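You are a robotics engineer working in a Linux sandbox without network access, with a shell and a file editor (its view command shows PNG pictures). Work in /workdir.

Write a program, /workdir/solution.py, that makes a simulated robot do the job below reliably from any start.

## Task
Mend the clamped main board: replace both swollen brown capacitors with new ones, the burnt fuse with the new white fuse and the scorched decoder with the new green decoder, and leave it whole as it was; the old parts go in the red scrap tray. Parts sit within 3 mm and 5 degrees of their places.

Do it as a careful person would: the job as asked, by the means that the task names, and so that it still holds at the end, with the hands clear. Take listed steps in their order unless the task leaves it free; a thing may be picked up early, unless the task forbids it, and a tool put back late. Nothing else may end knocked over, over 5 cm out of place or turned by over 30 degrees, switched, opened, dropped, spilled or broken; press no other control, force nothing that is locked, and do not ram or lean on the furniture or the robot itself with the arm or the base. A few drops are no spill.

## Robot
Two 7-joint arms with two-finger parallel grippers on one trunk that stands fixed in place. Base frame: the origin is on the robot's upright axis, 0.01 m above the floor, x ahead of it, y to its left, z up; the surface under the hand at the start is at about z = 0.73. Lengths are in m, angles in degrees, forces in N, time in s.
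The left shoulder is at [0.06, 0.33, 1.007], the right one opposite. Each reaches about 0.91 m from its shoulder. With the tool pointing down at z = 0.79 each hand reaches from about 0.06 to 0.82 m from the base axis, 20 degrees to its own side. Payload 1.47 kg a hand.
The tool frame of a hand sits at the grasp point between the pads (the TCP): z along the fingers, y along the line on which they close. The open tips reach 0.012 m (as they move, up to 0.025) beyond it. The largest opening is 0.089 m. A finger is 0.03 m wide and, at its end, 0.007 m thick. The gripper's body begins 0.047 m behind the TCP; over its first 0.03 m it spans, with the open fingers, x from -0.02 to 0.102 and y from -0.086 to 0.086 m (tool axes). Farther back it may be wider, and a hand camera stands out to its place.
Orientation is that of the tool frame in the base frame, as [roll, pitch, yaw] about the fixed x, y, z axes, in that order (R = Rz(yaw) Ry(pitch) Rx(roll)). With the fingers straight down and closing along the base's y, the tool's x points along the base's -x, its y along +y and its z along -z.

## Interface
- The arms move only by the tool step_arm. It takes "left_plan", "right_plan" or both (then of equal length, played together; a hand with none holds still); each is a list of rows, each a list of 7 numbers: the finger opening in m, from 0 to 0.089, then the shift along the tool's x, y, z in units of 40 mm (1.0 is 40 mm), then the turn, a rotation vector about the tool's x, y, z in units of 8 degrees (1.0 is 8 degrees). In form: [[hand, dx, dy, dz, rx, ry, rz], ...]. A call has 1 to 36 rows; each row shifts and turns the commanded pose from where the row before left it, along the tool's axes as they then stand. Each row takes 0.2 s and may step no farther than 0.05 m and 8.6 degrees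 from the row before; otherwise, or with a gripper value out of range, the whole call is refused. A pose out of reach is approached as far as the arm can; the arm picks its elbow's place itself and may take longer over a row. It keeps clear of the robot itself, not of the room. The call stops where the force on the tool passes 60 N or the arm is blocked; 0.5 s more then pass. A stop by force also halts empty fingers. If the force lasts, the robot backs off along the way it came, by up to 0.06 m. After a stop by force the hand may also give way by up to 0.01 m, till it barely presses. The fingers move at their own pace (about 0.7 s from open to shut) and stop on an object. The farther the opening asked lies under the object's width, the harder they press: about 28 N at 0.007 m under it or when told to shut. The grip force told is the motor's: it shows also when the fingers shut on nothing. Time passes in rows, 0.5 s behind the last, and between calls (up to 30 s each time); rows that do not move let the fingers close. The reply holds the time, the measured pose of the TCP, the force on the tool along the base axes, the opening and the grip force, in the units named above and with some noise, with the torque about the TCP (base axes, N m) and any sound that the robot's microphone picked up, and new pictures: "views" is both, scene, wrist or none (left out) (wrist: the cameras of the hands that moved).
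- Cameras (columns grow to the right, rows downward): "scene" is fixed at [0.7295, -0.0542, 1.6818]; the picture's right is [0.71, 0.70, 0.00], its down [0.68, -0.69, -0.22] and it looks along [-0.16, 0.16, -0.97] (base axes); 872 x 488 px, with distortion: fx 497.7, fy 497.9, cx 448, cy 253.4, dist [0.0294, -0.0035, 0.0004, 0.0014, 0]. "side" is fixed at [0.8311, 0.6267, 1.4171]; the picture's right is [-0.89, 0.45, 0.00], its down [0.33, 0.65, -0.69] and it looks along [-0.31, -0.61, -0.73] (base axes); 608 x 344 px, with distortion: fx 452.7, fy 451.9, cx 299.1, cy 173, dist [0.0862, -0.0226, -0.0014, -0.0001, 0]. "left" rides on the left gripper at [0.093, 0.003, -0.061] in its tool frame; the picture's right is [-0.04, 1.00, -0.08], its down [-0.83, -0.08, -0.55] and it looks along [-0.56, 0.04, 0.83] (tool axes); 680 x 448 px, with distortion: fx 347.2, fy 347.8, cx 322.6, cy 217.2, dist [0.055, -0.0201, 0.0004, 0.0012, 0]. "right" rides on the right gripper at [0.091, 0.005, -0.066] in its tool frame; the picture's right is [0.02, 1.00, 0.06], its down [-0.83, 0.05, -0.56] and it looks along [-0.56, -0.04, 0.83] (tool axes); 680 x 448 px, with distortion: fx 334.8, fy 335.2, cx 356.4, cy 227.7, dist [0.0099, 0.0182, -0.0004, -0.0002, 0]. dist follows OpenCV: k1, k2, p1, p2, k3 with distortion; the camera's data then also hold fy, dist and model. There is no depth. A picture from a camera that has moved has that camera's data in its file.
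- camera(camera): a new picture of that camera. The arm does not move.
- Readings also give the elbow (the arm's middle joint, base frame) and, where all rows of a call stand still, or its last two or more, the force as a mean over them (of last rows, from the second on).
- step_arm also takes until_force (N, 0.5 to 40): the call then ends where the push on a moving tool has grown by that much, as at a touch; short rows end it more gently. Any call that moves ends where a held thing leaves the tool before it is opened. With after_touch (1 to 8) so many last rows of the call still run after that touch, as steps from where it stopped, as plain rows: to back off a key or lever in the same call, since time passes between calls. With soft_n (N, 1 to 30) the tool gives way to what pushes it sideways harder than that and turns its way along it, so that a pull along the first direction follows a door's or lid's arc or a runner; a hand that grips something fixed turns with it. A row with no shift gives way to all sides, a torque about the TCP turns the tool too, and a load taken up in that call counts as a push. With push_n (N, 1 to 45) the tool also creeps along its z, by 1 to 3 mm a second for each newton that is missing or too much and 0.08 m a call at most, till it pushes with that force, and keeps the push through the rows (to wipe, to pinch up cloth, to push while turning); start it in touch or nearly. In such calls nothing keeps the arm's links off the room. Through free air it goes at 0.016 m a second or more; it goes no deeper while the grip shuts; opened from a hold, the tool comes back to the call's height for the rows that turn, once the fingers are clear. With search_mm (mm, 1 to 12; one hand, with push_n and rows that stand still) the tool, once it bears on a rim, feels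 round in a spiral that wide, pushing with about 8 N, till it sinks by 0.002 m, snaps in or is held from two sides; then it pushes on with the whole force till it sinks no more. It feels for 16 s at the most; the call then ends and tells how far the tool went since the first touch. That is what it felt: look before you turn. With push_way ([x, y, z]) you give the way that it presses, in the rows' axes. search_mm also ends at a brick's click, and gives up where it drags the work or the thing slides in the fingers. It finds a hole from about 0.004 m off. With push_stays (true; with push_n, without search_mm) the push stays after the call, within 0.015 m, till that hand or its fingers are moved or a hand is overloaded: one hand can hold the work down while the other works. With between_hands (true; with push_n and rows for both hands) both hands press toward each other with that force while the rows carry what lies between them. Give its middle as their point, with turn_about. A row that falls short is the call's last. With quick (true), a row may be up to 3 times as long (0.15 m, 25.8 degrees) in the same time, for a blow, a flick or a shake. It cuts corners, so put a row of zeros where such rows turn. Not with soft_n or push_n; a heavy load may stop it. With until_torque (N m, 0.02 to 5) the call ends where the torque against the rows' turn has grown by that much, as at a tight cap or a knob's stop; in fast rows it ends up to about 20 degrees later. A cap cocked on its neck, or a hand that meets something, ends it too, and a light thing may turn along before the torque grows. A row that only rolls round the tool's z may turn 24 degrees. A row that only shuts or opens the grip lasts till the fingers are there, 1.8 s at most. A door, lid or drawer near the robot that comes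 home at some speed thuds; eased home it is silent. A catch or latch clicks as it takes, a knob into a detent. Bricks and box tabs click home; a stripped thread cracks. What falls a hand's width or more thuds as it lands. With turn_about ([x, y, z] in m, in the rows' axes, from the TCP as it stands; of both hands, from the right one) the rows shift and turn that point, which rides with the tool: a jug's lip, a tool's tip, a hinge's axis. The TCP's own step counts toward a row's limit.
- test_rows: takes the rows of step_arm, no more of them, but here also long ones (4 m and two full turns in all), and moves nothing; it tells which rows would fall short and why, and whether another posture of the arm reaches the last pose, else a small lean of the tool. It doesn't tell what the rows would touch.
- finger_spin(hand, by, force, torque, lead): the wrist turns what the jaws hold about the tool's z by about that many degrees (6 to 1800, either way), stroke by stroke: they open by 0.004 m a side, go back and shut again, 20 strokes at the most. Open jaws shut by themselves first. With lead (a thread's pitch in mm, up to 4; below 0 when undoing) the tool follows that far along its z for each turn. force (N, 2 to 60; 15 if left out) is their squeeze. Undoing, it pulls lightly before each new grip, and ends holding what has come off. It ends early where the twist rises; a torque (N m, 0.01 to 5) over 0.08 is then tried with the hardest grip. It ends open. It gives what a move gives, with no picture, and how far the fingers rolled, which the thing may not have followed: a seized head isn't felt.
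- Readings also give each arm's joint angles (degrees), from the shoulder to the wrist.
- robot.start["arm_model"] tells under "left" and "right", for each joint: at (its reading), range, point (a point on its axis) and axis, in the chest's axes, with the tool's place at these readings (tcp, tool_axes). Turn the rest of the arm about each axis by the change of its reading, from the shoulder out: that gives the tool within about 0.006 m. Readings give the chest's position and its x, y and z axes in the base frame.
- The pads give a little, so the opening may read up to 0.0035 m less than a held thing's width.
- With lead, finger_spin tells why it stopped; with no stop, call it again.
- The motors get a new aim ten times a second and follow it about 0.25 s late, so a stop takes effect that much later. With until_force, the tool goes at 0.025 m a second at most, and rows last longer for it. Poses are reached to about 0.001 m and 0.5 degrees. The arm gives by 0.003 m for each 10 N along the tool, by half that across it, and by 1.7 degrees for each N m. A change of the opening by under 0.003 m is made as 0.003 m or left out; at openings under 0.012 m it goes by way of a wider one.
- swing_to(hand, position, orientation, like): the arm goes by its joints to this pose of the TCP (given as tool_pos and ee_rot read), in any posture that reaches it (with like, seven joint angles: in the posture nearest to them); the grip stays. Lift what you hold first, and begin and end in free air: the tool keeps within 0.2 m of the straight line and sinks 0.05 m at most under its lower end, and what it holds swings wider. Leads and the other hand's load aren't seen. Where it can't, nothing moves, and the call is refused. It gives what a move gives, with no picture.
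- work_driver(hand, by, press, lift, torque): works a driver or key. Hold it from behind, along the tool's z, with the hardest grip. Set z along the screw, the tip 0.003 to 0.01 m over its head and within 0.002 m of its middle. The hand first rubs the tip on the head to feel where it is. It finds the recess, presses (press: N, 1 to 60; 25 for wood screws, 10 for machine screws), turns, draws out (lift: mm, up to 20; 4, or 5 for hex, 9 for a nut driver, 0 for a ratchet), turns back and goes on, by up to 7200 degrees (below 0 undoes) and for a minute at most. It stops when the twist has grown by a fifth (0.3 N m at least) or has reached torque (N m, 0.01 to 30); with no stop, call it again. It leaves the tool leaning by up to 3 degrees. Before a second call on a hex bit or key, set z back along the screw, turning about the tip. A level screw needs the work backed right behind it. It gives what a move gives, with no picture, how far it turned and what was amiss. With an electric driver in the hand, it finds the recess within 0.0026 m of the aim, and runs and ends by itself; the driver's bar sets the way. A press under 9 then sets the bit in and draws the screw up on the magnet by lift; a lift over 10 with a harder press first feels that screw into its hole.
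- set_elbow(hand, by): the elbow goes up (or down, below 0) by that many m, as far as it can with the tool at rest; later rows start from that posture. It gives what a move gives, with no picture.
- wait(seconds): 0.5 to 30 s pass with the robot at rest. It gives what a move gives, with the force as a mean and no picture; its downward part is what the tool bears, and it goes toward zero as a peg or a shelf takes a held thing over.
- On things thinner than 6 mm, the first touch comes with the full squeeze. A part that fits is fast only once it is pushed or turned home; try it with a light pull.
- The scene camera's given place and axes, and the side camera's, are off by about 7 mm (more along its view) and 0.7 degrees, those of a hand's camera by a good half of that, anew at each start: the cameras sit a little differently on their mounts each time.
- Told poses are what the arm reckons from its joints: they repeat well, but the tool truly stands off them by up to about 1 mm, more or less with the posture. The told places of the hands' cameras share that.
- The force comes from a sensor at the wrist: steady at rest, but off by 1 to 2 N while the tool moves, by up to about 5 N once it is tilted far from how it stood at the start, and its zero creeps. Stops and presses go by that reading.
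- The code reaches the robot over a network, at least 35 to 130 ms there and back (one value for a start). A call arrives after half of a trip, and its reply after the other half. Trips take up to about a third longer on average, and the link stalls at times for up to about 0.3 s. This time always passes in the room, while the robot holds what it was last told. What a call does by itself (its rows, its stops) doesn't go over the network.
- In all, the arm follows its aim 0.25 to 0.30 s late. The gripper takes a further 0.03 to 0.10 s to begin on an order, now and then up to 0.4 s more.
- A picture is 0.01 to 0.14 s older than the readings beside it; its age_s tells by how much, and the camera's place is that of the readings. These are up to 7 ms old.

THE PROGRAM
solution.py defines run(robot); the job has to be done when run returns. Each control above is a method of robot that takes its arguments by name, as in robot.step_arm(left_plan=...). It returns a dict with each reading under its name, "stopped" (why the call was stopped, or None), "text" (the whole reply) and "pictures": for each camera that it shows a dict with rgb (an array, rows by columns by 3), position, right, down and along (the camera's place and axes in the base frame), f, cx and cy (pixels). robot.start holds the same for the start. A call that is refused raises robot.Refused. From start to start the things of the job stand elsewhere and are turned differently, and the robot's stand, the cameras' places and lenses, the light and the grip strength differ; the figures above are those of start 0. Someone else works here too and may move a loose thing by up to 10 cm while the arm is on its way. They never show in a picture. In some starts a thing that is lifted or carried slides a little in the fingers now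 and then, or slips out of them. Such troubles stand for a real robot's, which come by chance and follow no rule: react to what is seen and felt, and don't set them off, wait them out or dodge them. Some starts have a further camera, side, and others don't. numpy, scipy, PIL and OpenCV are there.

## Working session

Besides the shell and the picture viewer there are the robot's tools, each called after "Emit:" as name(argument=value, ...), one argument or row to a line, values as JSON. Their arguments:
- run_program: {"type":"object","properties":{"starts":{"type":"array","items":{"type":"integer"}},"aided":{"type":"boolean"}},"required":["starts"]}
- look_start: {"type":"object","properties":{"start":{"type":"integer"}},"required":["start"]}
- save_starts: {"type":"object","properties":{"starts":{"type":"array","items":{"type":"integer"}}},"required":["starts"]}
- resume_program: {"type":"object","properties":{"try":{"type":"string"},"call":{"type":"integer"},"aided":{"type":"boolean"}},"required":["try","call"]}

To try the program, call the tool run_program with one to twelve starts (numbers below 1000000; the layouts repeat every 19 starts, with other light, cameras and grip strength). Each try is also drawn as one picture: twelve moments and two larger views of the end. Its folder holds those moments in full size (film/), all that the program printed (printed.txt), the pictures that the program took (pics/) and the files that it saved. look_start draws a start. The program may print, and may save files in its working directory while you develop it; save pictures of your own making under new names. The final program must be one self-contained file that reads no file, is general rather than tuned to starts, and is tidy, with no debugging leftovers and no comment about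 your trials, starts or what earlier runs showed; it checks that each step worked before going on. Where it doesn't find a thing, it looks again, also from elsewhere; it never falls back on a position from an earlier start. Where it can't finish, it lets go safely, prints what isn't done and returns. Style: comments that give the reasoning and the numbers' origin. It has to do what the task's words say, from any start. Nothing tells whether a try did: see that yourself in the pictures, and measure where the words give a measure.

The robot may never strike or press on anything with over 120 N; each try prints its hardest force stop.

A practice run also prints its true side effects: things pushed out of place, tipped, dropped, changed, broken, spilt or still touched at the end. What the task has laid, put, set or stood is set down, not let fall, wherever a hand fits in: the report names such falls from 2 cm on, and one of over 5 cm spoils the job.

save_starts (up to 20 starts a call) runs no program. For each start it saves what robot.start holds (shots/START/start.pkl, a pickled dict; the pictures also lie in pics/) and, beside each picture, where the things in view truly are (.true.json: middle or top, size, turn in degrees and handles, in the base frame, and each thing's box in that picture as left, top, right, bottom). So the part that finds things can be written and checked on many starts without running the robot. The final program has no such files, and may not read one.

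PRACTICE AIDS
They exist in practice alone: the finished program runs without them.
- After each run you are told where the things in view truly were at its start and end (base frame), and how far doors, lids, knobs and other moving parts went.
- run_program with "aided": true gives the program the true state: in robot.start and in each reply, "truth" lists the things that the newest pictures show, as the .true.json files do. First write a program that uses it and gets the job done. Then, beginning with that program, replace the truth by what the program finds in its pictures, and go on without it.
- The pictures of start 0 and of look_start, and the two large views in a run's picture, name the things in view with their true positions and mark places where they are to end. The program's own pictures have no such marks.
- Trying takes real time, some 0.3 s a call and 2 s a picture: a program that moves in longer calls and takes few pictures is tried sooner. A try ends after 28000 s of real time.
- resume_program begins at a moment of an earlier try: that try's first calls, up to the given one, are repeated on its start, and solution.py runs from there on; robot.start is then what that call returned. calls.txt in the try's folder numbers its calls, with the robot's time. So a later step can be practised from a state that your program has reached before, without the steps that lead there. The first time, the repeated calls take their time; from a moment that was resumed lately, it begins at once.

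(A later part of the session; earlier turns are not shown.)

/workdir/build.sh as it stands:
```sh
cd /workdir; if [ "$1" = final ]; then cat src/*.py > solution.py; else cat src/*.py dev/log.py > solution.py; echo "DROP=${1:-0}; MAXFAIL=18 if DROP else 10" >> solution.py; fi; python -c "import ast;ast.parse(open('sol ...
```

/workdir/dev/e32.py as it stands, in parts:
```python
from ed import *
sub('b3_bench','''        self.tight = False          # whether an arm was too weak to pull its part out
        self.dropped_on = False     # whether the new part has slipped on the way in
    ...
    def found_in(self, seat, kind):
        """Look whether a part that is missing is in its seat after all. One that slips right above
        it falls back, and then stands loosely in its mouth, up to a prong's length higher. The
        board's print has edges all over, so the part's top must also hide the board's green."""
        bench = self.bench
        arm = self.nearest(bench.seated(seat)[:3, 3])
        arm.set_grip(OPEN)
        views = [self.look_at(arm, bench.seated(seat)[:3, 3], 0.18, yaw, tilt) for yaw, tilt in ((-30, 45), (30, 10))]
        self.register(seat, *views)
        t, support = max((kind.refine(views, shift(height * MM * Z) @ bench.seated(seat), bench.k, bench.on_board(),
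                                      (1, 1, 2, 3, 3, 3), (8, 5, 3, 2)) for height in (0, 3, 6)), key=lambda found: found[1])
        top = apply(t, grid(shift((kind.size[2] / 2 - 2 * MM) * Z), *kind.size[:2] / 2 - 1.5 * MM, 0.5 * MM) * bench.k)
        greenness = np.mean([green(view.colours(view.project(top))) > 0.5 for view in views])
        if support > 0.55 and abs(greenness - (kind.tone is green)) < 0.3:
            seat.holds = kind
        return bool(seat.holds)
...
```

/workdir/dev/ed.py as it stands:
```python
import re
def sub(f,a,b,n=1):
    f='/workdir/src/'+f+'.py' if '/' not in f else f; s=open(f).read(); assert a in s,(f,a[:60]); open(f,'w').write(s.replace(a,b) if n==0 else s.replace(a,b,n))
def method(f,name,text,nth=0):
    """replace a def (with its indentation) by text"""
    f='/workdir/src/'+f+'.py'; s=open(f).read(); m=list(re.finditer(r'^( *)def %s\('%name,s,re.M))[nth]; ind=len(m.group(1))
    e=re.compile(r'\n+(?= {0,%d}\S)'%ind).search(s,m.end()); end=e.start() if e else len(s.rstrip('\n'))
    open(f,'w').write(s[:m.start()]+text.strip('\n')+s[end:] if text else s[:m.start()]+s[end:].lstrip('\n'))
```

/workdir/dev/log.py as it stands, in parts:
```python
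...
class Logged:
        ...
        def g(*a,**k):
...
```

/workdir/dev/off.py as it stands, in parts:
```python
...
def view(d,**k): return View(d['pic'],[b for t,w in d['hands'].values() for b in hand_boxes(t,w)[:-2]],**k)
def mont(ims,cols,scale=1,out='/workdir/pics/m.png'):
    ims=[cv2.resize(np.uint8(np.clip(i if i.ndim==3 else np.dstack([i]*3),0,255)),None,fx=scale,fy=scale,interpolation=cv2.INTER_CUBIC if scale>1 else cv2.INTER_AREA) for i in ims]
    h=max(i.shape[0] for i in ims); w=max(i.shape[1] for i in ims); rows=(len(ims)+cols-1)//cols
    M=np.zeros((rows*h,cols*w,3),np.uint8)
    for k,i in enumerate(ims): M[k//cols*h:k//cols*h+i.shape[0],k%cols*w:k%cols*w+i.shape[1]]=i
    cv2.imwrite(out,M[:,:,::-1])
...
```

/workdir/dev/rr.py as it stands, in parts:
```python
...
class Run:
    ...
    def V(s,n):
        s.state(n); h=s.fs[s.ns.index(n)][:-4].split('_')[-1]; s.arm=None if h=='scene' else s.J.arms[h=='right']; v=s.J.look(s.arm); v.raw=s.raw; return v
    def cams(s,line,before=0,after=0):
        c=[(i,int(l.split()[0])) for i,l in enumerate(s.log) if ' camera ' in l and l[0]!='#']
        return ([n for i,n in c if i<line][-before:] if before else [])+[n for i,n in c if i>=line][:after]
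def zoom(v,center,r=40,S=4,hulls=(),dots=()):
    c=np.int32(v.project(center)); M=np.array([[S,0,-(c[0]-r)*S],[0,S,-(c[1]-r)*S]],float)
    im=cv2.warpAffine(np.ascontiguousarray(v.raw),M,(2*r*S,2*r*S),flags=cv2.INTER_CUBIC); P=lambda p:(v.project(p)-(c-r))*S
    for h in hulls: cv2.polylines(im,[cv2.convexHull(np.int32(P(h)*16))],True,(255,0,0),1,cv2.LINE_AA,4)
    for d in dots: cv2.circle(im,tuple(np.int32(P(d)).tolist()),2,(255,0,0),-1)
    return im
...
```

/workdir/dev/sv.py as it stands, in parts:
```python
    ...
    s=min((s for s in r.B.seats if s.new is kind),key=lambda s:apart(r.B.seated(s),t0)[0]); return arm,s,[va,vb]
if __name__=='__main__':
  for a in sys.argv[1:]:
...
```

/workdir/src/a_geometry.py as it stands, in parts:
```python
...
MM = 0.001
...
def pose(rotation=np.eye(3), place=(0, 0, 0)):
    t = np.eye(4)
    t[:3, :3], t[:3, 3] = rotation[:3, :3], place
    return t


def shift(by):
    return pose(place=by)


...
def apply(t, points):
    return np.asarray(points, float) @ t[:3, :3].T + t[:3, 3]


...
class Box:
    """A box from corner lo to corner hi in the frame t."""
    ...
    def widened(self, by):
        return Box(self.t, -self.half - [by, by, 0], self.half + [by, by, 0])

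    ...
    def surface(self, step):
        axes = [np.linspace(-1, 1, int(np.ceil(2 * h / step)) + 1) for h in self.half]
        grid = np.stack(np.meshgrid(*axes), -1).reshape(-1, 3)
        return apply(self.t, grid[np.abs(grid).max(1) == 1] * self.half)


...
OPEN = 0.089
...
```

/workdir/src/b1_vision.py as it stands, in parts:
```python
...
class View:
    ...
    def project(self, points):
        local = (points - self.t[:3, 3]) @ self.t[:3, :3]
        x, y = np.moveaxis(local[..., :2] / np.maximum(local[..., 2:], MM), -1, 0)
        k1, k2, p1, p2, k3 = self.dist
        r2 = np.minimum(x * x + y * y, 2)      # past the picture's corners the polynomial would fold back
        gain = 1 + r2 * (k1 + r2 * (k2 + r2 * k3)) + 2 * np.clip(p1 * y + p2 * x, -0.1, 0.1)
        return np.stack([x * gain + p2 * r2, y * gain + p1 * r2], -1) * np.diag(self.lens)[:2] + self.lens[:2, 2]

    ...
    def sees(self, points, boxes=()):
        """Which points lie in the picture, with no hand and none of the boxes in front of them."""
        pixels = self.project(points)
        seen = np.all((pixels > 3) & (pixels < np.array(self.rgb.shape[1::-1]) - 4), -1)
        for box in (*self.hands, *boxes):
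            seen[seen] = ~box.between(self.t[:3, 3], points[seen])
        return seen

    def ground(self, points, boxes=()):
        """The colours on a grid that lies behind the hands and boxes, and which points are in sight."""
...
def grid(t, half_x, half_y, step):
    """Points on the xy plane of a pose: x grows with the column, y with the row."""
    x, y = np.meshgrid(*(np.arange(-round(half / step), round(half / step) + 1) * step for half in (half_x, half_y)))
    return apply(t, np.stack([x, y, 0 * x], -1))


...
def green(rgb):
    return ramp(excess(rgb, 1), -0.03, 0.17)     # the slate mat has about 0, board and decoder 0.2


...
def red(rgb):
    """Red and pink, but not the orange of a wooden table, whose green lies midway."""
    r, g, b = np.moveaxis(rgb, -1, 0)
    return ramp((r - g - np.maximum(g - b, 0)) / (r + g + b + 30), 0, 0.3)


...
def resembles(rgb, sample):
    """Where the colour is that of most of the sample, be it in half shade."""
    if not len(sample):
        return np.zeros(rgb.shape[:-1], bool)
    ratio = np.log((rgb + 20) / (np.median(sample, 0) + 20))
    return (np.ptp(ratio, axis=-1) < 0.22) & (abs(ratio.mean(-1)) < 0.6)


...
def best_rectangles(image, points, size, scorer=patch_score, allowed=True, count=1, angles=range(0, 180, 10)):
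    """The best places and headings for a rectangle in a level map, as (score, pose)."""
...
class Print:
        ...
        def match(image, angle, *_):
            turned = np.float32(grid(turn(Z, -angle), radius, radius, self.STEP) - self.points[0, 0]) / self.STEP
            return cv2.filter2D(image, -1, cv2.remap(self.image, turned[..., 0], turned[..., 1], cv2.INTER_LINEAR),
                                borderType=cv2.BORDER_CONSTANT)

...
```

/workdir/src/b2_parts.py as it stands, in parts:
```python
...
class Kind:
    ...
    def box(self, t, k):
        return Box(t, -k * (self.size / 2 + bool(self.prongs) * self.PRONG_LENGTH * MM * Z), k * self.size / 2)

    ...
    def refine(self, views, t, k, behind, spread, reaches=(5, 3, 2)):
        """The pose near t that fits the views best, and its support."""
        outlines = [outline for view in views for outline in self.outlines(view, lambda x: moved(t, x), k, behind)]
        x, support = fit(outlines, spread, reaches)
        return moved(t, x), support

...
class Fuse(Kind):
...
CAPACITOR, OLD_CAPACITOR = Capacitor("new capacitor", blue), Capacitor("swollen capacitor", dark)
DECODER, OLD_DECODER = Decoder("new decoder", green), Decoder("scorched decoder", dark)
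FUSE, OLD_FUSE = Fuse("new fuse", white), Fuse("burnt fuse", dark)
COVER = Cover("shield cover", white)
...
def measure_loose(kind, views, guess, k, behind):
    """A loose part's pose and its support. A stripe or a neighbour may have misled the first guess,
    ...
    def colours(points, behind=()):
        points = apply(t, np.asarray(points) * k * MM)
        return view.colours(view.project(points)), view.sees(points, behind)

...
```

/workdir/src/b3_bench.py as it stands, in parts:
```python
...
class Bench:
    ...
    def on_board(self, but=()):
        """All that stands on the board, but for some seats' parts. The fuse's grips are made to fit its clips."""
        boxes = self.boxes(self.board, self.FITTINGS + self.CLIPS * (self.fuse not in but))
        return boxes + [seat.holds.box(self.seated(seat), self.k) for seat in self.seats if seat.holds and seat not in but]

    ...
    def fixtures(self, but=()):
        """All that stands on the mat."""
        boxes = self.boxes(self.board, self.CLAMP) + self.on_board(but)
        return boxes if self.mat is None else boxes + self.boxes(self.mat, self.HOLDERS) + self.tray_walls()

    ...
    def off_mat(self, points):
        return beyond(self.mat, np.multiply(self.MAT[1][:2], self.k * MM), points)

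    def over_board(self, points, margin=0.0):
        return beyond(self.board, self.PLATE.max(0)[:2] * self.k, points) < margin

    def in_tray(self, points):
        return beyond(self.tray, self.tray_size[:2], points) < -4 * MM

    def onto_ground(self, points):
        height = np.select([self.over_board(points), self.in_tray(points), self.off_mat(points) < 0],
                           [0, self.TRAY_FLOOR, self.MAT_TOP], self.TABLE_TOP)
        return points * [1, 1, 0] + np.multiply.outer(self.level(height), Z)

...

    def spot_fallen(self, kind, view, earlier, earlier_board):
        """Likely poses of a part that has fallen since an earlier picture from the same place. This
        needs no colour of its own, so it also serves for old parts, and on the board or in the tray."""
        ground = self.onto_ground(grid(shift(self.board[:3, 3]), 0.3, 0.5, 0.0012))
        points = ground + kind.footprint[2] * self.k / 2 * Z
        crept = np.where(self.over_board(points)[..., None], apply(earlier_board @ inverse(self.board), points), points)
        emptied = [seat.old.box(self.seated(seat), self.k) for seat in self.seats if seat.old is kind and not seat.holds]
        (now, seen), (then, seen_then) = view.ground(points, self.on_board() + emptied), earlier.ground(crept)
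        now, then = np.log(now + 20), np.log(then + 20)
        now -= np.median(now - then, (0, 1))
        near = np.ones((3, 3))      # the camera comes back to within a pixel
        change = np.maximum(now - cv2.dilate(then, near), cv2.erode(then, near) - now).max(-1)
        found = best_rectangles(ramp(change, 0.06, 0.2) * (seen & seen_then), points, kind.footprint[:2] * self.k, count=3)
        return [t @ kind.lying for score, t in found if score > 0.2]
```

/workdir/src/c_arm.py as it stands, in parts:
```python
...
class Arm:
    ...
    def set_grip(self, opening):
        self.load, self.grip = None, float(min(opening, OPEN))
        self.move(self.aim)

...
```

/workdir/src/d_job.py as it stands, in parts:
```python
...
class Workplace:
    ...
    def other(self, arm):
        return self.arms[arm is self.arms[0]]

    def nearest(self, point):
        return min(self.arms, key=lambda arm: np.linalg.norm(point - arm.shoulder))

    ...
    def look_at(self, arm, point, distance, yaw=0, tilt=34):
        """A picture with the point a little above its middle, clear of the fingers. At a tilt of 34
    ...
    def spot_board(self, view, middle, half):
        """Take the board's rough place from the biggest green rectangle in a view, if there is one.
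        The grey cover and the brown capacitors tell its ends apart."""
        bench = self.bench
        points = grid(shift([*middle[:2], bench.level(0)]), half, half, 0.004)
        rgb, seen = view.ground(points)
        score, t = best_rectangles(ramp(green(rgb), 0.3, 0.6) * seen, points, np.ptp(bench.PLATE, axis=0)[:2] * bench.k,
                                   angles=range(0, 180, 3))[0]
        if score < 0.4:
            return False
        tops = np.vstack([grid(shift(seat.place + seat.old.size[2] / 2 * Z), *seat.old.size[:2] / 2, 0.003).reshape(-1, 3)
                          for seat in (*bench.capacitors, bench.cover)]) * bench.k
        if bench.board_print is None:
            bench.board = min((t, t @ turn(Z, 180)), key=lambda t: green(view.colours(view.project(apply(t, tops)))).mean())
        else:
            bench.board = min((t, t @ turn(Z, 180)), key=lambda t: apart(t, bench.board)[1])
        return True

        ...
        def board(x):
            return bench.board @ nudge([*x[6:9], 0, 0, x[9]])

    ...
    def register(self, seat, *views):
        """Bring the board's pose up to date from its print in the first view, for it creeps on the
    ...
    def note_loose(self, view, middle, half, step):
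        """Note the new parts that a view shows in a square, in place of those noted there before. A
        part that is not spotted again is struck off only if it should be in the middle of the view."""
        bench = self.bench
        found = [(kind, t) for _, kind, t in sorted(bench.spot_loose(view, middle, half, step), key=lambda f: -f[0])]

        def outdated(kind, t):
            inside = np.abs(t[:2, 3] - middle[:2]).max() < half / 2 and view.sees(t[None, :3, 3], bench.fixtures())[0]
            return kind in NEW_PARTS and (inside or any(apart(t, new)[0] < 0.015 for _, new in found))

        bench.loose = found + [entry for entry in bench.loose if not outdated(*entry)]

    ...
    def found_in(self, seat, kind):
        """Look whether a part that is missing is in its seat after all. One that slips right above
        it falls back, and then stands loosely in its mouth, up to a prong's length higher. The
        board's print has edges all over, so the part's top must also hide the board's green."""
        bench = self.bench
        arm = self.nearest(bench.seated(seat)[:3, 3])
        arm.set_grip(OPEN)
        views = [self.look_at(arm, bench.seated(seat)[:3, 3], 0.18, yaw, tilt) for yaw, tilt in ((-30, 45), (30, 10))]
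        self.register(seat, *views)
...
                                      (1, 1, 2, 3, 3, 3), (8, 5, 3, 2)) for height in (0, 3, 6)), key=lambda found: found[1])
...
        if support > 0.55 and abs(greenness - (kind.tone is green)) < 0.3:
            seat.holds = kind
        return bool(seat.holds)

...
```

View /workdir/pics/m.png

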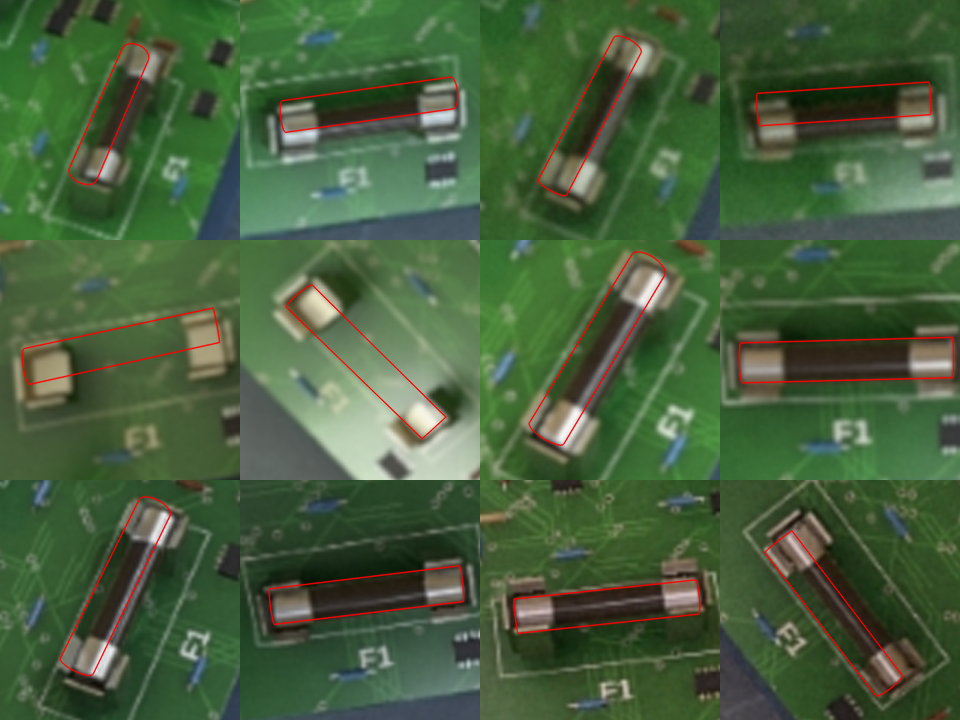

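```bash
cd /workdir/dev && cat > e33.py <<'E'
from ed import *
sub('d_job','''        top = apply(t, grid(shift((kind.size[2] / 2 - 2 * MM) * Z), *kind.size[:2] / 2 - 1.5 * MM, 0.5 * MM) * bench.k)
        greenness = np.mean([green(view.colours(view.project(top))) > 0.5 for view in views])
''','''        middle = [*seated[:2, 3], t[2, 3] + (kind.size[2] / 2 - 2 * MM) * bench.k]
        top = grid(pose(seated, middle), *(kind.size[:2] / 2 - 1.5 * MM) * bench.k, 0.5 * MM)
        greenness = max(np.mean(green(view.colours(view.project(top))) > 0.5) for view in views)      # one may be in glare
''')
sub('d_job','''        bench = self.bench
        arm = self.nearest(bench.seated(seat)[:3, 3])
        arm.set_grip(OPEN)
        views = [self.look_at(arm, bench.seated(seat)[:3, 3], 0.18, yaw, tilt) for yaw, tilt in ((-30, 45), (30, 10))]
        self.register(seat, *views)
        t, support = max((kind.refine(views, shift(height * MM * Z) @ bench.seated(seat), bench.k, bench.on_board(),
''','''        bench = self.bench
        arm = self.nearest(bench.seated(seat)[:3, 3])
        arm.set_grip(OPEN)
        views = [self.look_at(arm, bench.seated(seat)[:3, 3], 0.18, yaw, tilt) for yaw, tilt in ((-30, 45), (30, 10))]
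        self.register(seat, *views)
        seated = bench.seated(seat)
        t, support = max((kind.refine(views, shift(height * MM * Z) @ seated, bench.k, bench.on_board(),
''')
E
python e33.py && cat > t35.py <<'E'
from rr import *
for s in ('106','105','108','109'):
    r=Run('027_start'+s); last=None
    for line in [i+1 for i,l in enumerate(r.log) if 'found_in ->' in l]:
        ns=r.cams(line,2)
        vs=[r.V(n) for n in ns]; B=r.B; o=[]
        r.J.register(B.fuse,*vs)
        for seat in B.seats:
            kind=seat.old; h=seat.holds; seat.holds=None; seated=B.seated(seat)
            t,sup=max((kind.refine(vs, shift(height * MM * Z) @ B.seated(seat), B.k, B.on_board(),(1, 1, 2, 3, 3, 3), (8, 5, 3, 2)) for height in (0,3,6)),key=lambda f:f[1])
            seat.holds=h
            middle = [*seated[:2, 3], t[2, 3] + (kind.size[2] / 2 - 2 * MM) * B.k]
            top = grid(pose(seated, middle), *(kind.size[:2] / 2 - 1.5 * MM) * B.k, 0.5 * MM)
            o.append('%s%s %.2f %.2f'%(kind.name.split()[-1][:3],'+' if h else '-',sup,max((green(v.colours(v.project(top)))>.5).mean() for v in vs)))
        print(s,ns,' | '.join(o))
E
python t35.py | awk 'NR%2==1 || NR<6 || NR>12 && NR<15 || NR>22'
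```

```text
106 [112, 115] cap- 0.51 0.86 | cap+ 0.95 0.00 | fus+ 0.95 0.00 | dec+ 0.00 0.00 | cov+ 0.81 0.00
106 [141, 144] cap- 0.52 0.88 | cap+ 0.97 0.00 | fus+ 0.75 0.00 | dec+ 0.00 0.00 | cov+ 0.78 0.00
106 [595, 598] cap+ 0.97 0.01 | cap+ 0.98 0.01 | fus- 0.75 0.00 | dec+ 0.00 0.00 | cov+ 0.89 0.03
106 [753, 755] cap+ 0.93 0.01 | cap+ 0.94 0.01 | fus+ 0.14 0.00 | dec+ 0.45 0.00 | cov- 0.95 0.00
106 [826, 828] cap+ 1.00 0.00 | cap+ 1.00 0.01 | fus+ 0.40 0.13 | dec- 0.93 0.00 | cov- 0.47 0.60
105 [107, 109] cap- 0.61 0.81 | cap+ 0.95 0.02 | fus+ 0.96 0.00 | dec+ 0.00 0.00 | cov+ 0.68 0.00
105 [163, 165] cap- 0.59 0.82 | cap+ 0.96 0.02 | fus+ 0.89 0.00 | dec+ 0.00 0.00 | cov+ 0.71 0.00
105 [256, 258] cap- 0.32 0.90 | cap- 0.66 0.69 | fus+ 0.96 0.00 | dec+ 0.00 0.00 | cov+ 0.32 0.13
105 [308, 310] cap- 0.26 0.67 | cap- 0.71 0.75 | fus+ 0.98 0.00 | dec+ 0.00 0.00 | cov+ 0.33 0.14
105 [562, 565] cap+ 0.96 0.01 | cap+ 0.91 0.01 | fus- 0.87 0.00 | dec+ 0.00 0.00 | cov+ 0.44 0.00
105 [740, 743] cap+ 1.00 0.70 | cap+ 0.97 0.01 | fus- 0.69 0.57 | dec+ 0.41 0.00 | cov- 0.96 0.00
108 [109, 112] cap- 0.70 0.89 | cap+ 0.96 0.01 | fus+ 0.71 0.04 | dec+ 0.00 0.00 | cov+ 0.93 0.00
108 [163, 166] cap- 0.78 0.89 | cap+ 1.00 0.01 | fus+ 0.71 0.04 | dec+ 0.00 0.00 | cov+ 0.94 0.00
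108 [259, 262] cap- 0.33 0.63 | cap- 0.74 0.87 | fus+ 0.96 0.00 | dec+ 0.00 0.00 | cov+ 0.97 0.04
108 [316, 319] cap- 0.42 0.84 | cap- 0.62 0.87 | fus+ 0.97 0.00 | dec+ 0.00 0.00 | cov+ 1.00 0.04
108 [714, 717] cap+ 1.00 0.41 | cap+ 0.96 0.00 | fus- 0.73 0.00 | dec+ 0.00 0.00 | cov+ 0.94 0.00
109 [84, 87] cap- 0.55 0.86 | cap+ 1.00 0.01 | fus+ 0.87 0.00 | dec+ 0.00 0.00 | cov+ 0.93 0.00
109 [112, 115] cap- 0.60 0.86 | cap+ 1.00 0.01 | fus+ 0.95 0.00 | dec+ 0.00 0.00 | cov+ 0.91 0.00
109 [141, 144] cap- 0.62 0.86 | cap+ 0.97 0.01 | fus+ 0.95 0.00 | dec+ 0.00 0.00 | cov+ 0.88 0.00
109 [170, 173] cap- 0.65 0.87 | cap+ 1.00 0.00 | fus+ 0.96 0.00 | dec+ 0.00 0.00 | cov+ 0.87 0.00
109 [529, 532] cap- 0.52 0.66 | cap+ 0.90 0.00 | fus- 0.77 0.00 | dec+ 0.00 0.00 | cov+ 0.76 0.00
```

```bash
cd /workdir && sh build.sh 100 && tail -1 solution.py
```

```text
DROP=100; MAXFAIL=18 if DROP else 10
```

Emit:
run_program(
  starts=[105,108,109,110],
)

```text
start 105: the program ran to its end; ended at 1575 s after 1028 calls; force stops 0; side effects: none; picture: runs/028_start105/film.png
truly, at the start (base frame, m): clamped main board middle [0.67, 0.0, 0.766], turned -89.0 degrees; new blue capacitor middle [0.8, 0.006, 0.75], turned 88.0 degrees; new blue capacitor middle [0.729, 0.159, 0.758], turned -174.0 degrees; new white fuse middle [0.777, 0.303, 0.75], turned 101.0 degrees; new green decoder middle [0.629, 0.237, 0.751], turned 62.0 degrees; tin shield cover middle [0.688, -0.046, 0.79], turned -89.0 degrees; swollen brown capacitor middle [0.641, 0.064, 0.791], turned -89.0 degrees; swollen brown capacitor middle [0.697, 0.065, 0.791], turned -89.0 degrees; burnt fuse middle [0.632, 0.001, 0.781], turned -89.0 degrees; red scrap tray top [0.675, -0.238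, 0.752], turned -96.0 degrees; slate work mat middle [0.675, 0.002, 0.749], turned -96.0 degrees; red scrap tray middle [0.675, -0.238, 0.762], turned -96.0 degrees
truly, at the end (base frame, m): clamped main board middle [0.667, 0.002, 0.766], turned -89.0 degrees; new blue capacitor middle [0.639, 0.066, 0.791], turned -89.0 degrees; new blue capacitor middle [0.695, 0.067, 0.791], turned -89.0 degrees; new white fuse middle [0.63, 0.004, 0.781], turned 91.0 degrees; new green decoder middle [0.686, -0.044, 0.787], turned -89.0 degrees; tin shield cover middle [0.686, -0.044, 0.79], turned -89.0 degrees; swollen brown capacitor middle [0.683, -0.273, 0.762], turned -50.0 degrees; swollen brown capacitor middle [0.681, -0.189, 0.762], turned 79.0 degrees; burnt fuse middle [0.664, -0.201, 0.755], turned 158.0 degrees; scorched decoder middle [0.661, -0.245, 0.755], turned -49.0 degrees; red scrap tray top [0.675, -0.238, 0.752], turned -96.0 degrees; blue cloth middle [0.6, -0.504, 0.76], its own corners [[0.724, -0.565, 0.74], [0.687, -0.486, 0.74], [0.543, -0.435, 0.74], [0.462, -0.571, 0.762]], 28% lying open; red scrap tray middle [0.675, -0.238, 0.762], turned -96.0 degrees
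Trouble: the swollen capacitor has slipped away
Trouble: the new capacitor has slipped away
Trouble: the burnt fuse has slipped away
Trouble: the new fuse has slipped away
Trouble: the new fuse did not snap home
Trouble: the new fuse has slipped away
Trouble: the shield cover has slipped away
Trouble: the scorched decoder has slipped away
Trouble: the new decoder has slipped away
The board is mended.

start 108: the program ran to its end; ended at 1608 s after 1035 calls; force stops 0; side effects: none; picture: runs/028_start108/film.png
truly, at the start (base frame, m): clamped main board middle [0.603, -0.03, 0.764], turned -85.0 degrees; new blue capacitor middle [0.732, -0.025, 0.749], turned -3.0 degrees; new blue capacitor middle [0.744, 0.244, 0.749], turned -131.0 degrees; new white fuse middle [0.573, 0.216, 0.749], turned -166.0 degrees; new green decoder middle [0.546, 0.146, 0.75], turned -126.0 degrees; tin shield cover middle [0.624, -0.075, 0.788], turned -85.0 degrees; swollen brown capacitor middle [0.571, 0.032, 0.789], turned -85.0 degrees; swollen brown capacitor middle [0.627, 0.037, 0.789], turned -85.0 degrees; burnt fuse middle [0.566, -0.031, 0.78], turned -85.0 degrees; red scrap tray top [0.632, -0.276, 0.75], turned -90.0 degrees; slate work mat middle [0.607, -0.036, 0.747], turned -90.0 degrees; red scrap tray middle [0.632, -0.276, 0.76], turned -90.0 degrees
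truly, at the end (base frame, m): clamped main board middle [0.601, -0.029, 0.764], turned -85.0 degrees; new blue capacitor middle [0.568, 0.033, 0.789], turned -84.0 degrees; new blue capacitor middle [0.625, 0.038, 0.789], turned -85.0 degrees; new white fuse middle [0.564, -0.029, 0.786], turned -85.0 degrees; new green decoder middle [0.623, -0.074, 0.786], turned -85.0 degrees; tin shield cover middle [0.623, -0.074, 0.788], turned -85.0 degrees; swollen brown capacitor middle [0.631, -0.302, 0.761], turned -110.0 degrees; swollen brown capacitor middle [0.609, -0.25, 0.767], turned -78.0 degrees; burnt fuse middle [0.564, -0.03, 0.78], turned -85.0 degrees; scorched decoder middle [0.663, -0.275, 0.754], turned -93.0 degrees; red scrap tray top [0.626, -0.276, 0.75], turned -91.0 degrees; blue cloth middle [0.583, -0.547, 0.759], its own corners [[0.713, -0.596, 0.739], [0.668, -0.52, 0.739], [0.519, -0.484, 0.739], [0.452, -0.628, 0.76]], 28% lying open; red scrap tray middle [0.626, -0.276, 0.76], turned -91.0 degrees
Trouble: the swollen capacitor has slipped away
Trouble: the new capacitor has slipped away
Trouble: the new capacitor has slipped away
Trouble: the burnt fuse has slipped away
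Trouble: no burnt fuse was found
Trouble: no burnt fuse was found
Trouble: no burnt fuse was found
Trouble: no burnt fuse was found
Trouble: the new fuse has slipped away
Trouble: the shield cover has slipped away
Trouble: the scorched decoder has slipped away
Trouble: the new decoder has slipped away
Trouble: the fingers met something beside the new decoder
Trouble: the fingers met something beside the new decoder
Trouble: the shield cover has slipped away
Not done: scrapping the burnt fuse

start 109: the program ran to its end; ended at 1593 s after 1026 calls; force stops 0; side effects: none; picture: runs/028_start109/film.png
truly, at the start (base frame, m): clamped main board middle [0.606, 0.003, 0.764], turned -90.0 degrees; new blue capacitor middle [0.723, 0.043, 0.748], turned -144.0 degrees; new blue capacitor middle [0.712, 0.106, 0.748], turned -88.0 degrees; new white fuse middle [0.542, 0.214, 0.748], turned 148.0 degrees; new green decoder middle [0.471, 0.037, 0.746], turned 9.0 degrees; tin shield cover middle [0.623, -0.044, 0.787], turned -90.0 degrees; swollen brown capacitor middle [0.579, 0.067, 0.789], turned -90.0 degrees; swollen brown capacitor middle [0.636, 0.067, 0.789], turned -90.0 degrees; burnt fuse middle [0.569, 0.005, 0.779], turned -90.0 degrees; red scrap tray top [0.604, -0.255, 0.749], turned -91.0 degrees; red scrap tray middle [0.604, -0.255, 0.759], turned -91.0 degrees; slate work mat middle [0.584, -0.015, 0.747], turned -91.0 degrees; blue cloth middle [0.549, -0.525, 0.758], its own corners [[0.678, -0.577, 0.738], [0.634, -0.501, 0.738], [0.487, -0.461, 0.738], [0.417, -0.603, 0.759]], 28% lying open
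truly, at the end (base frame, m): clamped main board middle [0.604, 0.003, 0.764], turned -90.0 degrees; new blue capacitor middle [0.633, 0.068, 0.789], turned -90.0 degrees; new blue capacitor middle [0.577, 0.068, 0.789], turned -89.0 degrees; new white fuse middle [0.567, 0.006, 0.779], turned 90.0 degrees; new green decoder middle [0.622, -0.043, 0.785], turned -90.0 degrees; tin shield cover middle [0.622, -0.043, 0.787], turned -89.0 degrees; swollen brown capacitor middle [0.63, -0.239, 0.76], turned 77.0 degrees; swollen brown capacitor middle [0.404, 0.106, 0.748], turned 157.0 degrees; burnt fuse middle [0.558, -0.28, 0.752], turned -91.0 degrees; scorched decoder middle [0.608, -0.28, 0.753], turned -91.0 degrees; red scrap tray top [0.604, -0.255, 0.749], turned -91.0 degrees; blue cloth middle [0.549, -0.525, 0.758], its own corners [[0.678, -0.577, 0.738], [0.634, -0.501, 0.738], [0.487, -0.461, 0.738], [0.417, -0.603, 0.759]], 28% lying open; red scrap tray middle [0.604, -0.255, 0.759], turned -91.0 degrees
Trouble: the swollen capacitor has slipped away
Trouble: the right hand missed the swollen capacitor
Trouble: the right hand missed the swollen capacitor
Trouble: the right hand missed the swollen capacitor
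Trouble: the right hand missed the swollen capacitor
Trouble: the new capacitor has slipped away
Trouble: the burnt fuse has slipped away
Trouble: the new fuse has slipped away
Trouble: the shield cover has slipped away
Trouble: the scorched decoder has slipped away
Trouble: the new decoder has slipped away
Not done: scrapping the swollen capacitor

start 110: the program ran to its end; ended at 1587 s after 965 calls; force stops 0; side effects: mb can2 is still touched; picture: runs/028_start110/film.png
truly, at the start (base frame, m): clamped main board middle [0.583, 0.027, 0.775], turned -93.0 degrees; new blue capacitor middle [0.794, -0.045, 0.759], turned -4.0 degrees; new blue capacitor middle [0.713, 0.046, 0.759], turned -109.0 degrees; new white fuse middle [0.558, 0.344, 0.759], turned -77.0 degrees; new green decoder middle [0.47, 0.223, 0.756], turned 38.0 degrees; tin shield cover middle [0.599, -0.021, 0.799], turned -93.0 degrees; swollen brown capacitor middle [0.558, 0.095, 0.801], turned -93.0 degrees; swollen brown capacitor middle [0.616, 0.092, 0.801], turned -93.0 degrees; burnt fuse middle [0.545, 0.031, 0.791], turned -93.0 degrees; red scrap tray top [0.607, -0.182, 0.76], turned -92.0 degrees; red scrap tray middle [0.607, -0.182, 0.769], turned -92.0 degrees; blue cloth middle [0.569, -0.451, 0.769], its own corners [[0.699, -0.499, 0.749], [0.653, -0.424, 0.749], [0.504, -0.389, 0.749], [0.438, -0.533, 0.77]], 28% lying open; slate work mat middle [0.591, 0.064, 0.758], turned -92.0 degrees
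truly, at the end (base frame, m): clamped main board middle [0.579, 0.029, 0.775], turned -92.0 degrees; new blue capacitor middle [0.611, 0.094, 0.8], turned -92.0 degrees; new blue capacitor middle [0.136, -0.454, 0.751], turned -48.0 degrees; new white fuse middle [0.542, 0.033, 0.791], turned -92.0 degrees; new green decoder middle [0.596, -0.019, 0.797], turned -92.0 degrees; tin shield cover middle [0.596, -0.019, 0.799], turned -92.0 degrees; swollen brown capacitor middle [0.612, -0.217, 0.771], turned -119.0 degrees; swollen brown capacitor middle [0.607, -0.183, 0.778], turned 1.0 degrees; burnt fuse middle [0.626, -0.15, 0.763], turned -113.0 degrees; scorched decoder middle [0.599, -0.139, 0.764], turned -31.0 degrees; red scrap tray top [0.607, -0.182, 0.76], turned -92.0 degrees; blue cloth middle [0.569, -0.451, 0.769], its own corners [[0.699, -0.499, 0.749], [0.653, -0.424, 0.749], [0.504, -0.389, 0.749], [0.438, -0.533, 0.77]], 28% lying open; red scrap tray middle [0.607, -0.182, 0.769], turned -92.0 degrees
Trouble: the swollen capacitor has slipped away
Trouble: a place is out of the right arm's reach
Trouble: the new capacitor has slipped away
Trouble: no new capacitor was found
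Trouble: no new capacitor was found
Trouble: no new capacitor was found
Trouble: no new capacitor was found
Trouble: no new capacitor was found
Trouble: the burnt fuse has slipped away
Trouble: the new fuse has slipped away
Trouble: the right arm did not get there (out of reach)
Trouble: the shield cover has slipped away
Trouble: the scorched decoder has slipped away
Trouble: the new decoder has slipped away
Not done: fitting the new capacitor
```

```bash
cd /workdir && grep -n "DROP\|FAILED" runs/028_start108/log.txt | cut -c1-110; a=$(grep -n "DROP burnt" runs/028_start108/log.txt | cut -d: -f1); ./ev 028_start108 $a $((a+75))
```

```text
94:# DROP swollen capacitor 45
99:# FAILED in remove the swollen capacitor has slipped away
276:# DROP new capacitor 39
281:# FAILED in pick_up the new capacitor has slipped away
531:# FAILED in pick_up the new capacitor has slipped away
674:# DROP burnt fuse 33
679:# FAILED in remove the burnt fuse has slipped away
705:# FAILED in remove no burnt fuse was found
728:# FAILED in remove no burnt fuse was found
751:# FAILED in remove no burnt fuse was found
774:# FAILED in remove no burnt fuse was found
811:# DROP new fuse 44
816:# FAILED in pick_up the new fuse has slipped away
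1003:# DROP shield cover 23
1008:# FAILED in uncover the shield cover has slipped away
1106:# DROP scorched decoder 38
1111:# FAILED in remove the scorched decoder has slipped away
1210:# DROP new decoder 13
1215:# FAILED in pick_up the new decoder has slipped away
1254:# FAILED in pick_up the fingers met something beside the new decoder
1293:# FAILED in pick_up the fingers met something beside the new decoder
1480:# FAILED in pick_up the shield cover has slipped away
674:DROP burnt fuse 33
679:FAILED in remove the burnt fuse has slipped away
685:>> remove (seat:fuse)
689:469 camera right
692:472 camera right
696:fit <genexpr> [-1.9 -0.4 2.6 2.1 0.1 -0.6] 0.72
697:fit <genexpr> [-1.9 -0.3 0.2 2.5 0.3 -0.6] 0.53
698:fit <genexpr> [-1.5 -0.2 1 0.7 0.7 -1.1] 0.73
699:found_in -> False 1.3s
701:474 camera right
704:spot_fallen -> () 0.8s
705:FAILED in remove no burnt fuse was found
708:>> remove (seat:fuse)
712:479 camera right
715:482 camera right
719:fit <genexpr> [-1.9 -0.4 2.6 1.3 0.1 -0.3] 0.72
720:fit <genexpr> [-2 -0.4 -0.4 1.3 0.1 -0.4] 0.72
721:fit <genexpr> [-1.5 -0.2 1.6 0.8 -0.1 -1] 0.76
722:found_in -> False 1.2s
724:484 camera right
727:spot_fallen -> () 0.8s
728:FAILED in remove no burnt fuse was found
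731:>> remove (seat:fuse)
735:489 camera right
738:492 camera right
742:fit <genexpr> [-1.9 -0.4 2.7 2.1 0.2 -0.5] 0.73
743:fit <genexpr> [-2 -0.4 -0.3 2 0.1 -0.4] 0.73
744:fit <genexpr> [-1.5 -0.2 1.2 2.5 0.7 -1.5] 0.75
745:found_in -> False 1.2s
747:494 camera right
```

```bash
cd /workdir && a=$(grep -n "DROP swollen" runs/028_start109/log.txt | cut -d: -f1); ./ev 028_start109 $a $((a+330)) | grep -v "fit find_tray\|fit found_in"
```

```text
101:DROP swollen capacitor 28
106:FAILED in remove the swollen capacitor has slipped away
112:>> remove (seat:capacitor)
116:87 camera left
119:90 camera left
123:fit <genexpr> [0.4 1.6 1 -0.7 -2.4 -0.5] 0.62
124:fit <genexpr> [0.1 0.9 4.8 3.1 -4.8 0.3] 0.58
125:fit <genexpr> [1.1 0.7 5.3 3.8 -4.5 -0.2] 0.44
126:found_in -> False 1.1s
129:93 camera right
132:spot_fallen -> (T([633 126.4 755.7] [-140 90 0]) T([616.2 47.2 780.4] [-120 90 0]) T([613.8 119.2 755.7] [-0 90 0])) 0.9s
136:97 camera left
138:99 camera left
146:fit examine [-2.8 -0.7 -0 0 -0 -0.5] 0.42
147:examine -> T([628.6 124.8 758.2] [-178 -1 120]) 0.9s
150:102 camera right
155:105 camera left
156:>> pick_up (swollen capacitor T([628.6 124.8 758.2] [-178 -1 120]) left Grip(T([624.3 133.8 781.5] [178 11 -61]) 21.2 c-7) 0.014)
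160:109 camera left
161:fit pick_up [-0.2 0.5 0.9 0 -0 -0.4] 1.00
167:>> set_aside (left (. .) .)
172:118 191.1 st L 10 until_=3 [411.2 98.8 764.4] F [0.6 0.1 1.3] w 21.1 stopped in row 6 (left hand): TOUCH 
177:put_down -> T([406.5 73.9 764] [-177 65 82]) 0.3s
181:126 camera left
183:128 camera left
208:examine -> None 1.5s
211:131 camera right
214:spot_fallen -> (T([617.6 47.5 780.4] [-130 90 0])) 0.8s
217:134 camera left
219:136 camera left
244:fit examine [-0.9 0.9 -0 0 0 -0.8] 0.65
245:examine -> T([621.7 54.9 780.4] [90 -80 28]) 1.5s
247:>> pick_up (swollen capacitor T([621.7 54.9 780.4] [90 -80 28]) right Grip(T([619.8 45.7 802.9] [165 10 115]) 21.2 c1.1) 0.014)
252:141 camera right
253:fit pick_up [-0.1 0.5 -0.2 0 0 0.2] 0.60
260:FAILED in pick_up the right hand missed the swollen capacitor
265:>> remove (seat:capacitor)
269:153 camera left
272:156 camera left
276:fit <genexpr> [0.2 1.6 1.8 -0.5 -2.9 -0.3] 0.57
277:fit <genexpr> [1 1 2.6 3.4 -2.5 -0.1] 0.43
278:fit <genexpr> [1.1 0.8 4.9 3.8 -5.1 0.1] 0.44
279:found_in -> False 1.0s
281:158 camera left
283:160 camera left
308:fit examine [0.5 0.2 -0 0 -0 -0.6] 0.54
309:examine -> T([626.4 53.1 783] [116 36 -41]) 1.4s
312:163 camera right
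315:>> pick_up (swollen capacitor T([626.4 53.1 783] [116 36 -41]) right Grip(T([631.4 56.4 806.4] [180 -30 33]) 21.2 c0.2) 0.014)
319:167 camera right
320:fit pick_up [0.3 0.1 0 -0 0 0.4] 0.48
326:FAILED in pick_up the right hand missed the swollen capacitor
331:>> remove (seat:capacitor)
335:178 camera left
338:181 camera left
342:fit <genexpr> [0.3 1.6 0.9 -0.7 -2.6 -0.5] 0.53
343:fit <genexpr> [0.1 0.9 4.2 3.2 -5.6 0.3] 0.54
344:fit <genexpr> [0.5 0.6 5.3 3.7 -1 -0.1] 0.50
345:found_in -> False 1.1s
347:183 camera left
349:185 camera left
368:fit examine [0 0.9 0 0 -0 -3] 0.75
369:examine -> T([620.8 61.5 780.4] [90 60 -53]) 1.2s
372:188 camera right
375:>> pick_up (swollen capacitor T([620.8 61.5 780.4] [90 60 -53]) right Grip(T([623.4 63.5 801.4] [180 -0 37]) 21.2 c0.5) 0.014)
379:192 camera right
380:fit pick_up [-0.4 -0 0.3 -0 0 -0.9] 0.29
387:FAILED in pick_up the right hand missed the swollen capacitor
392:>> remove (seat:capacitor)
396:204 camera left
399:207 camera left
403:fit <genexpr> [-0.8 -0.9 1.5 0.2 3 -0.8] 0.49
404:fit <genexpr> [1.2 1 2.9 3.5 -3 -0.4] 0.42
405:fit <genexpr> [1.3 0.7 5.4 3.9 -4.2 -0.1] 0.46
406:found_in -> False 1.1s
408:209 camera left
410:211 camera left
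412:fit examine [0.1 0 -0 0 -0 -0.5] 0.77
413:examine -> T([620.2 61.7 780.4] [90 50 -53]) 0.5s
416:214 camera right
419:>> pick_up (swollen capacitor T([620.2 61.7 780.4] [90 50 -53]) right Grip(T([622.8 63.7 801.4] [180 -0 37]) 21.2 c0.5) 0.014)
423:218 camera right
424:fit pick_up [-0.7 -0.4 0.6 -0 0 1.3] 0.33
```

```bash
cd /workdir/dev && cat v1.py && python v1.py 3 50 4 028_start108:469,472:566,-31,783 028_start109:126,128:406,90,750 028_start109:134,136:620,55,780 028_start109:97,99:628,125,758
```

```text
# v1.py ZOOM R COLS run:n:x,y,z ...
from rr import *
ims=[];RS={}
for a in sys.argv[4:]:
    name,n,p=a.split(':'); r=RS.setdefault(name,None) or Run(name); RS[name]=r
    for n in n.split(','): ims.append(zoom(r.V(int(n)),np.array(eval(p))/1000,int(sys.argv[2]),int(sys.argv[1])))
mont(ims,int(sys.argv[3]))
```

View /workdir/pics/m.png

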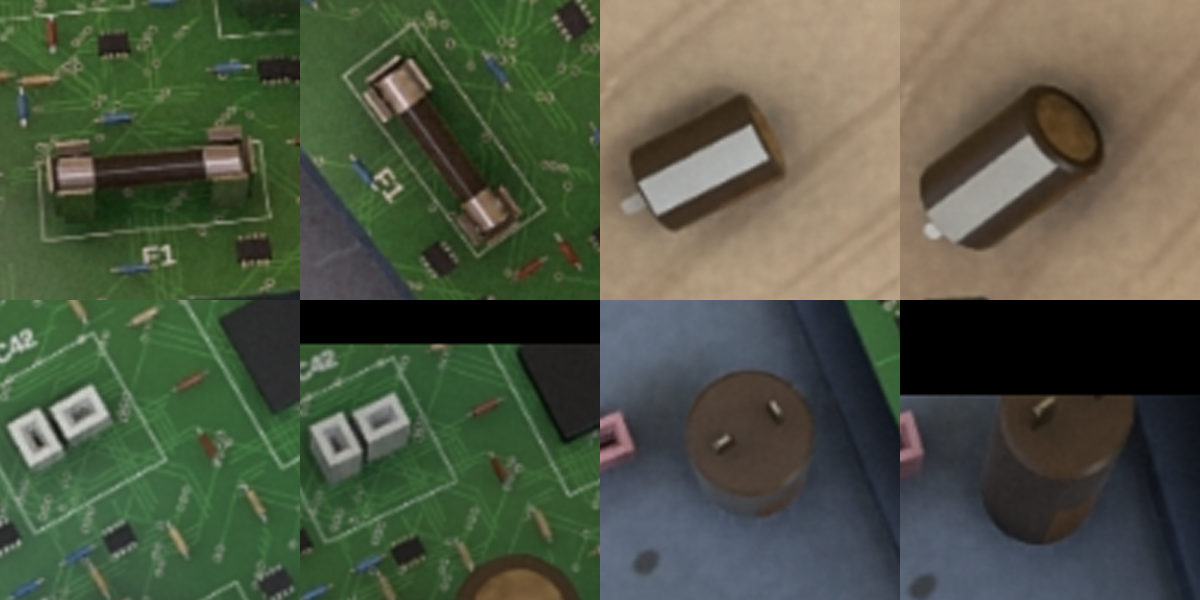

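```bash
cd /workdir/dev && cat > e34.py <<'E'
from ed import *
method('b3_bench','bare','''
    def plain(self, view, rgb):
        """Which of these colours are those that the mat or the table has in a view."""
        around = self.onto_ground(grid(self.mat, 0.45, 0.3, 0.01))
        samples, usable = view.ground(around, self.fixtures())
        on_mat = self.off_mat(around) < 0
        usable &= ~self.in_tray(around)
        return resembles(rgb, samples[usable & on_mat]) | resembles(rgb, samples[usable & ~on_mat])

    def bare(self, view, points):
        """Which points of the ground are in sight, and which of them show mere mat or table."""
        rgb, seen = view.ground(points, self.fixtures())
        return seen, seen & self.plain(view, rgb)

    def foreign(self, kind, view, points):
        """Which points may lie in a part of this kind: they show neither table, mat, tray nor board."""
        rgb = view.colours(view.project(points))
        return ~self.plain(view, rgb) & (red(rgb) < 0.5) & ((green(rgb) > 0.4) == (kind.tone is green))
''')
sub('b3_bench','''    def spot_fallen(''','''    def spot_near(self, kind, view, guess):
        """A better guess at a part's pose: the patch of its size near by that is least like any ground."""
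        points = self.onto_ground(grid(shift(guess[:3, 3]), 0.12, 0.12, 0.0012)) + kind.footprint[2] * self.k / 2 * Z
        others = [other.box(t, self.k).widened(3 * MM) for other, t in self.loose if other is not kind]
        seen = np.where(self.over_board(points), *(view.ground(points, boxes + others)[1]
                                                   for boxes in (self.on_board(), self.fixtures())))
        nearness = 1 - 5 * np.linalg.norm((points - guess[:3, 3])[..., :2], axis=-1)
        score, t = best_rectangles(self.foreign(kind, view, points) & seen, points, kind.footprint[:2] * self.k,
                                   allowed=nearness * (self.in_tray(points) == self.in_tray(guess[:3, 3])))[0]
        return t @ kind.lying if score > 0.25 else guess

    def spot_fallen(''')
E
python e34.py && cat > t36.py <<'E'
from rr import *
import re,os
def cases(names):
  for name in names:
    r=Run(name); kind=None; seen=set(); cur=None; held={}
    for i,l in enumerate(r.log):
        m=re.match(r'# >> (remove|fit_new|uncover) \(seat:(\w+)',l)
        if m: cur={'capacitor':(OLD_CAPACITOR,CAPACITOR),'fuse':(OLD_FUSE,FUSE),'decoder':(OLD_DECODER,DECODER),'cover':(COVER,COVER)}[m[2]][m[1]=='fit_new']
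        if l.startswith('# examine ->'):
            j=i-1; c=0; col=False
            while c<2:
                if ' camera ' in r.log[j] and r.log[j][0]!='#': c+=1
                if 'spot_loose' in r.log[j]: col=True
                j-=1
            if col: continue
            ns=r.cams(i,2); vs=[r.V(n) for n in ns]; v=vs[0]; B=r.B
            d=v.t[:3,:3]@[0,-.15,1]
            cands=[v.t[:3,3]+d*s for s in (.2,.24)]
            p=min(cands,key=lambda p:abs(p[2]-B.onto_ground(p)[2]-cur.footprint[2]*B.k/2))
            key=(cur.name,*np.round(p[:2]/.012))
            if key in seen: continue
            seen.add(key); yield name,r,ns,vs,cur,p
if __name__=='__main__':
  ims=[]
  for name,r,ns,vs,kind,p in cases(sys.argv[1:]):
    B=r.B; g=B.spot_near(kind,vs[0],shift(p)@kind.lying)
    t,sup=measure_loose(kind,vs,g,B.k,B.fixtures())
    core=Box(t,-.3*B.k*kind.size,.3*B.k*kind.size).surface(.002)
    fo=[B.foreign(kind,v,core)[v.sees(core,B.fixtures())].mean() for v in vs]
    print(len(ims)//2,name,ns,kind.name,(p*1000).round(),(g[:3,3]*1000).round(),(t[:3,3]*1000).round(),'%.2f'%sup,np.round(fo,2))
    im=zoom(vs[0],g[:3,3],80,1,[apply(t,kind.body*B.k)],[g[:3,3]]); cv2.putText(im,str(len(ims)//2),(2,14),0,.5,(255,255,0)); ims.append(im)
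    v=vs[0]; raw=v.raw; rgb=v.rgb; v.raw=np.uint8(np.dstack([~B.plain(v,rgb)&(red(rgb)<.5)&((green(rgb)>.4)==(kind.tone is green))]*3)*255); ims.append(zoom(v,g[:3,3],80,1))
  mont(ims,8)
E
ls ../runs | grep -E "^02[0-8]" | tr '\n' ' '; python t36.py 027_start105 027_start106 027_start108 027_start109 028_start105 028_start108 028_start109 028_start110 2>&1 | grep -v Warn
```

```text
020_start13 020_start14 020_start15 020_start16 020_start17 020_start18 021_start1 021_start2 021_start3 021_start5 022_start3 023_start3 024_start3 025_start3 026_start100 026_start101 026_start102 026_start103 026_start104 026_start105 026_start106 026_start107 027_start105 027_start106 027_start108 027_start109 028_start105 028_start108 028_start109 028_start110 0 027_start106 [121, 123] swollen capacitor [627.  65. 780.] [624.  66. 783.] [624.  66. 782.] 0.88 [1. 1.]
1 027_start106 [150, 152] swollen capacitor [635. 127. 779.] [647. 139. 783.] [645. 139. 782.] 0.95 [1. 1.]
2 028_start105 [88, 90] swollen capacitor [669.  58. 784.] [669.  62. 783.] [668.  62. 783.] 0.95 [1. 1.]
3 028_start105 [643, 645] new fuse [671.  -0. 777.] [669.  -0. 775.] [668.  -3. 776.] 0.90 [0.98 0.03]
4 028_start108 [90, 92] swollen capacitor [698.  58. 761.] [693.  50. 757.] [690.  51. 754.] 0.76 [0.99 1.  ]
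5 028_start108 [811, 813] new decoder [ 670. -277.  755.] [ 670. -277.  755.] [ 669. -277.  757.] 0.92 [0. 0.]
6 028_start108 [836, 838] new decoder [ 679. -282.  754.] [ 679. -282.  754.] [ 672. -277.  755.] 0.76 [0. 0.]
7 028_start109 [97, 99] swollen capacitor [637. 125. 753.] [631. 121. 756.] [629. 125. 758.] 0.98 [0.95 0.99]
8 028_start109 [126, 128] swollen capacitor [409.  71. 744.] [410.  99. 748.] [410.  99. 747.] 1.00 [0.53 0.84]
9 028_start109 [134, 136] swollen capacitor [622.  45. 778.] [622.  45. 778.] [627.  45. 775.] 0.71 [0.03 0.03]
10 028_start109 [209, 211] swollen capacitor [625.  59. 778.] [625.  59. 778.] [620.  62. 776.] 0.77 [0.01 0.01]
11 028_start110 [90, 92] swollen capacitor [612. 164. 765.] [607. 159. 766.] [604. 160. 771.] 1.00 [0.98 1.  ]
12 028_start110 [108, 110] swollen capacitor [603. 156. 765.] [607. 159. 766.] [604. 161. 770.] 1.00 [0.96 0.94]
```

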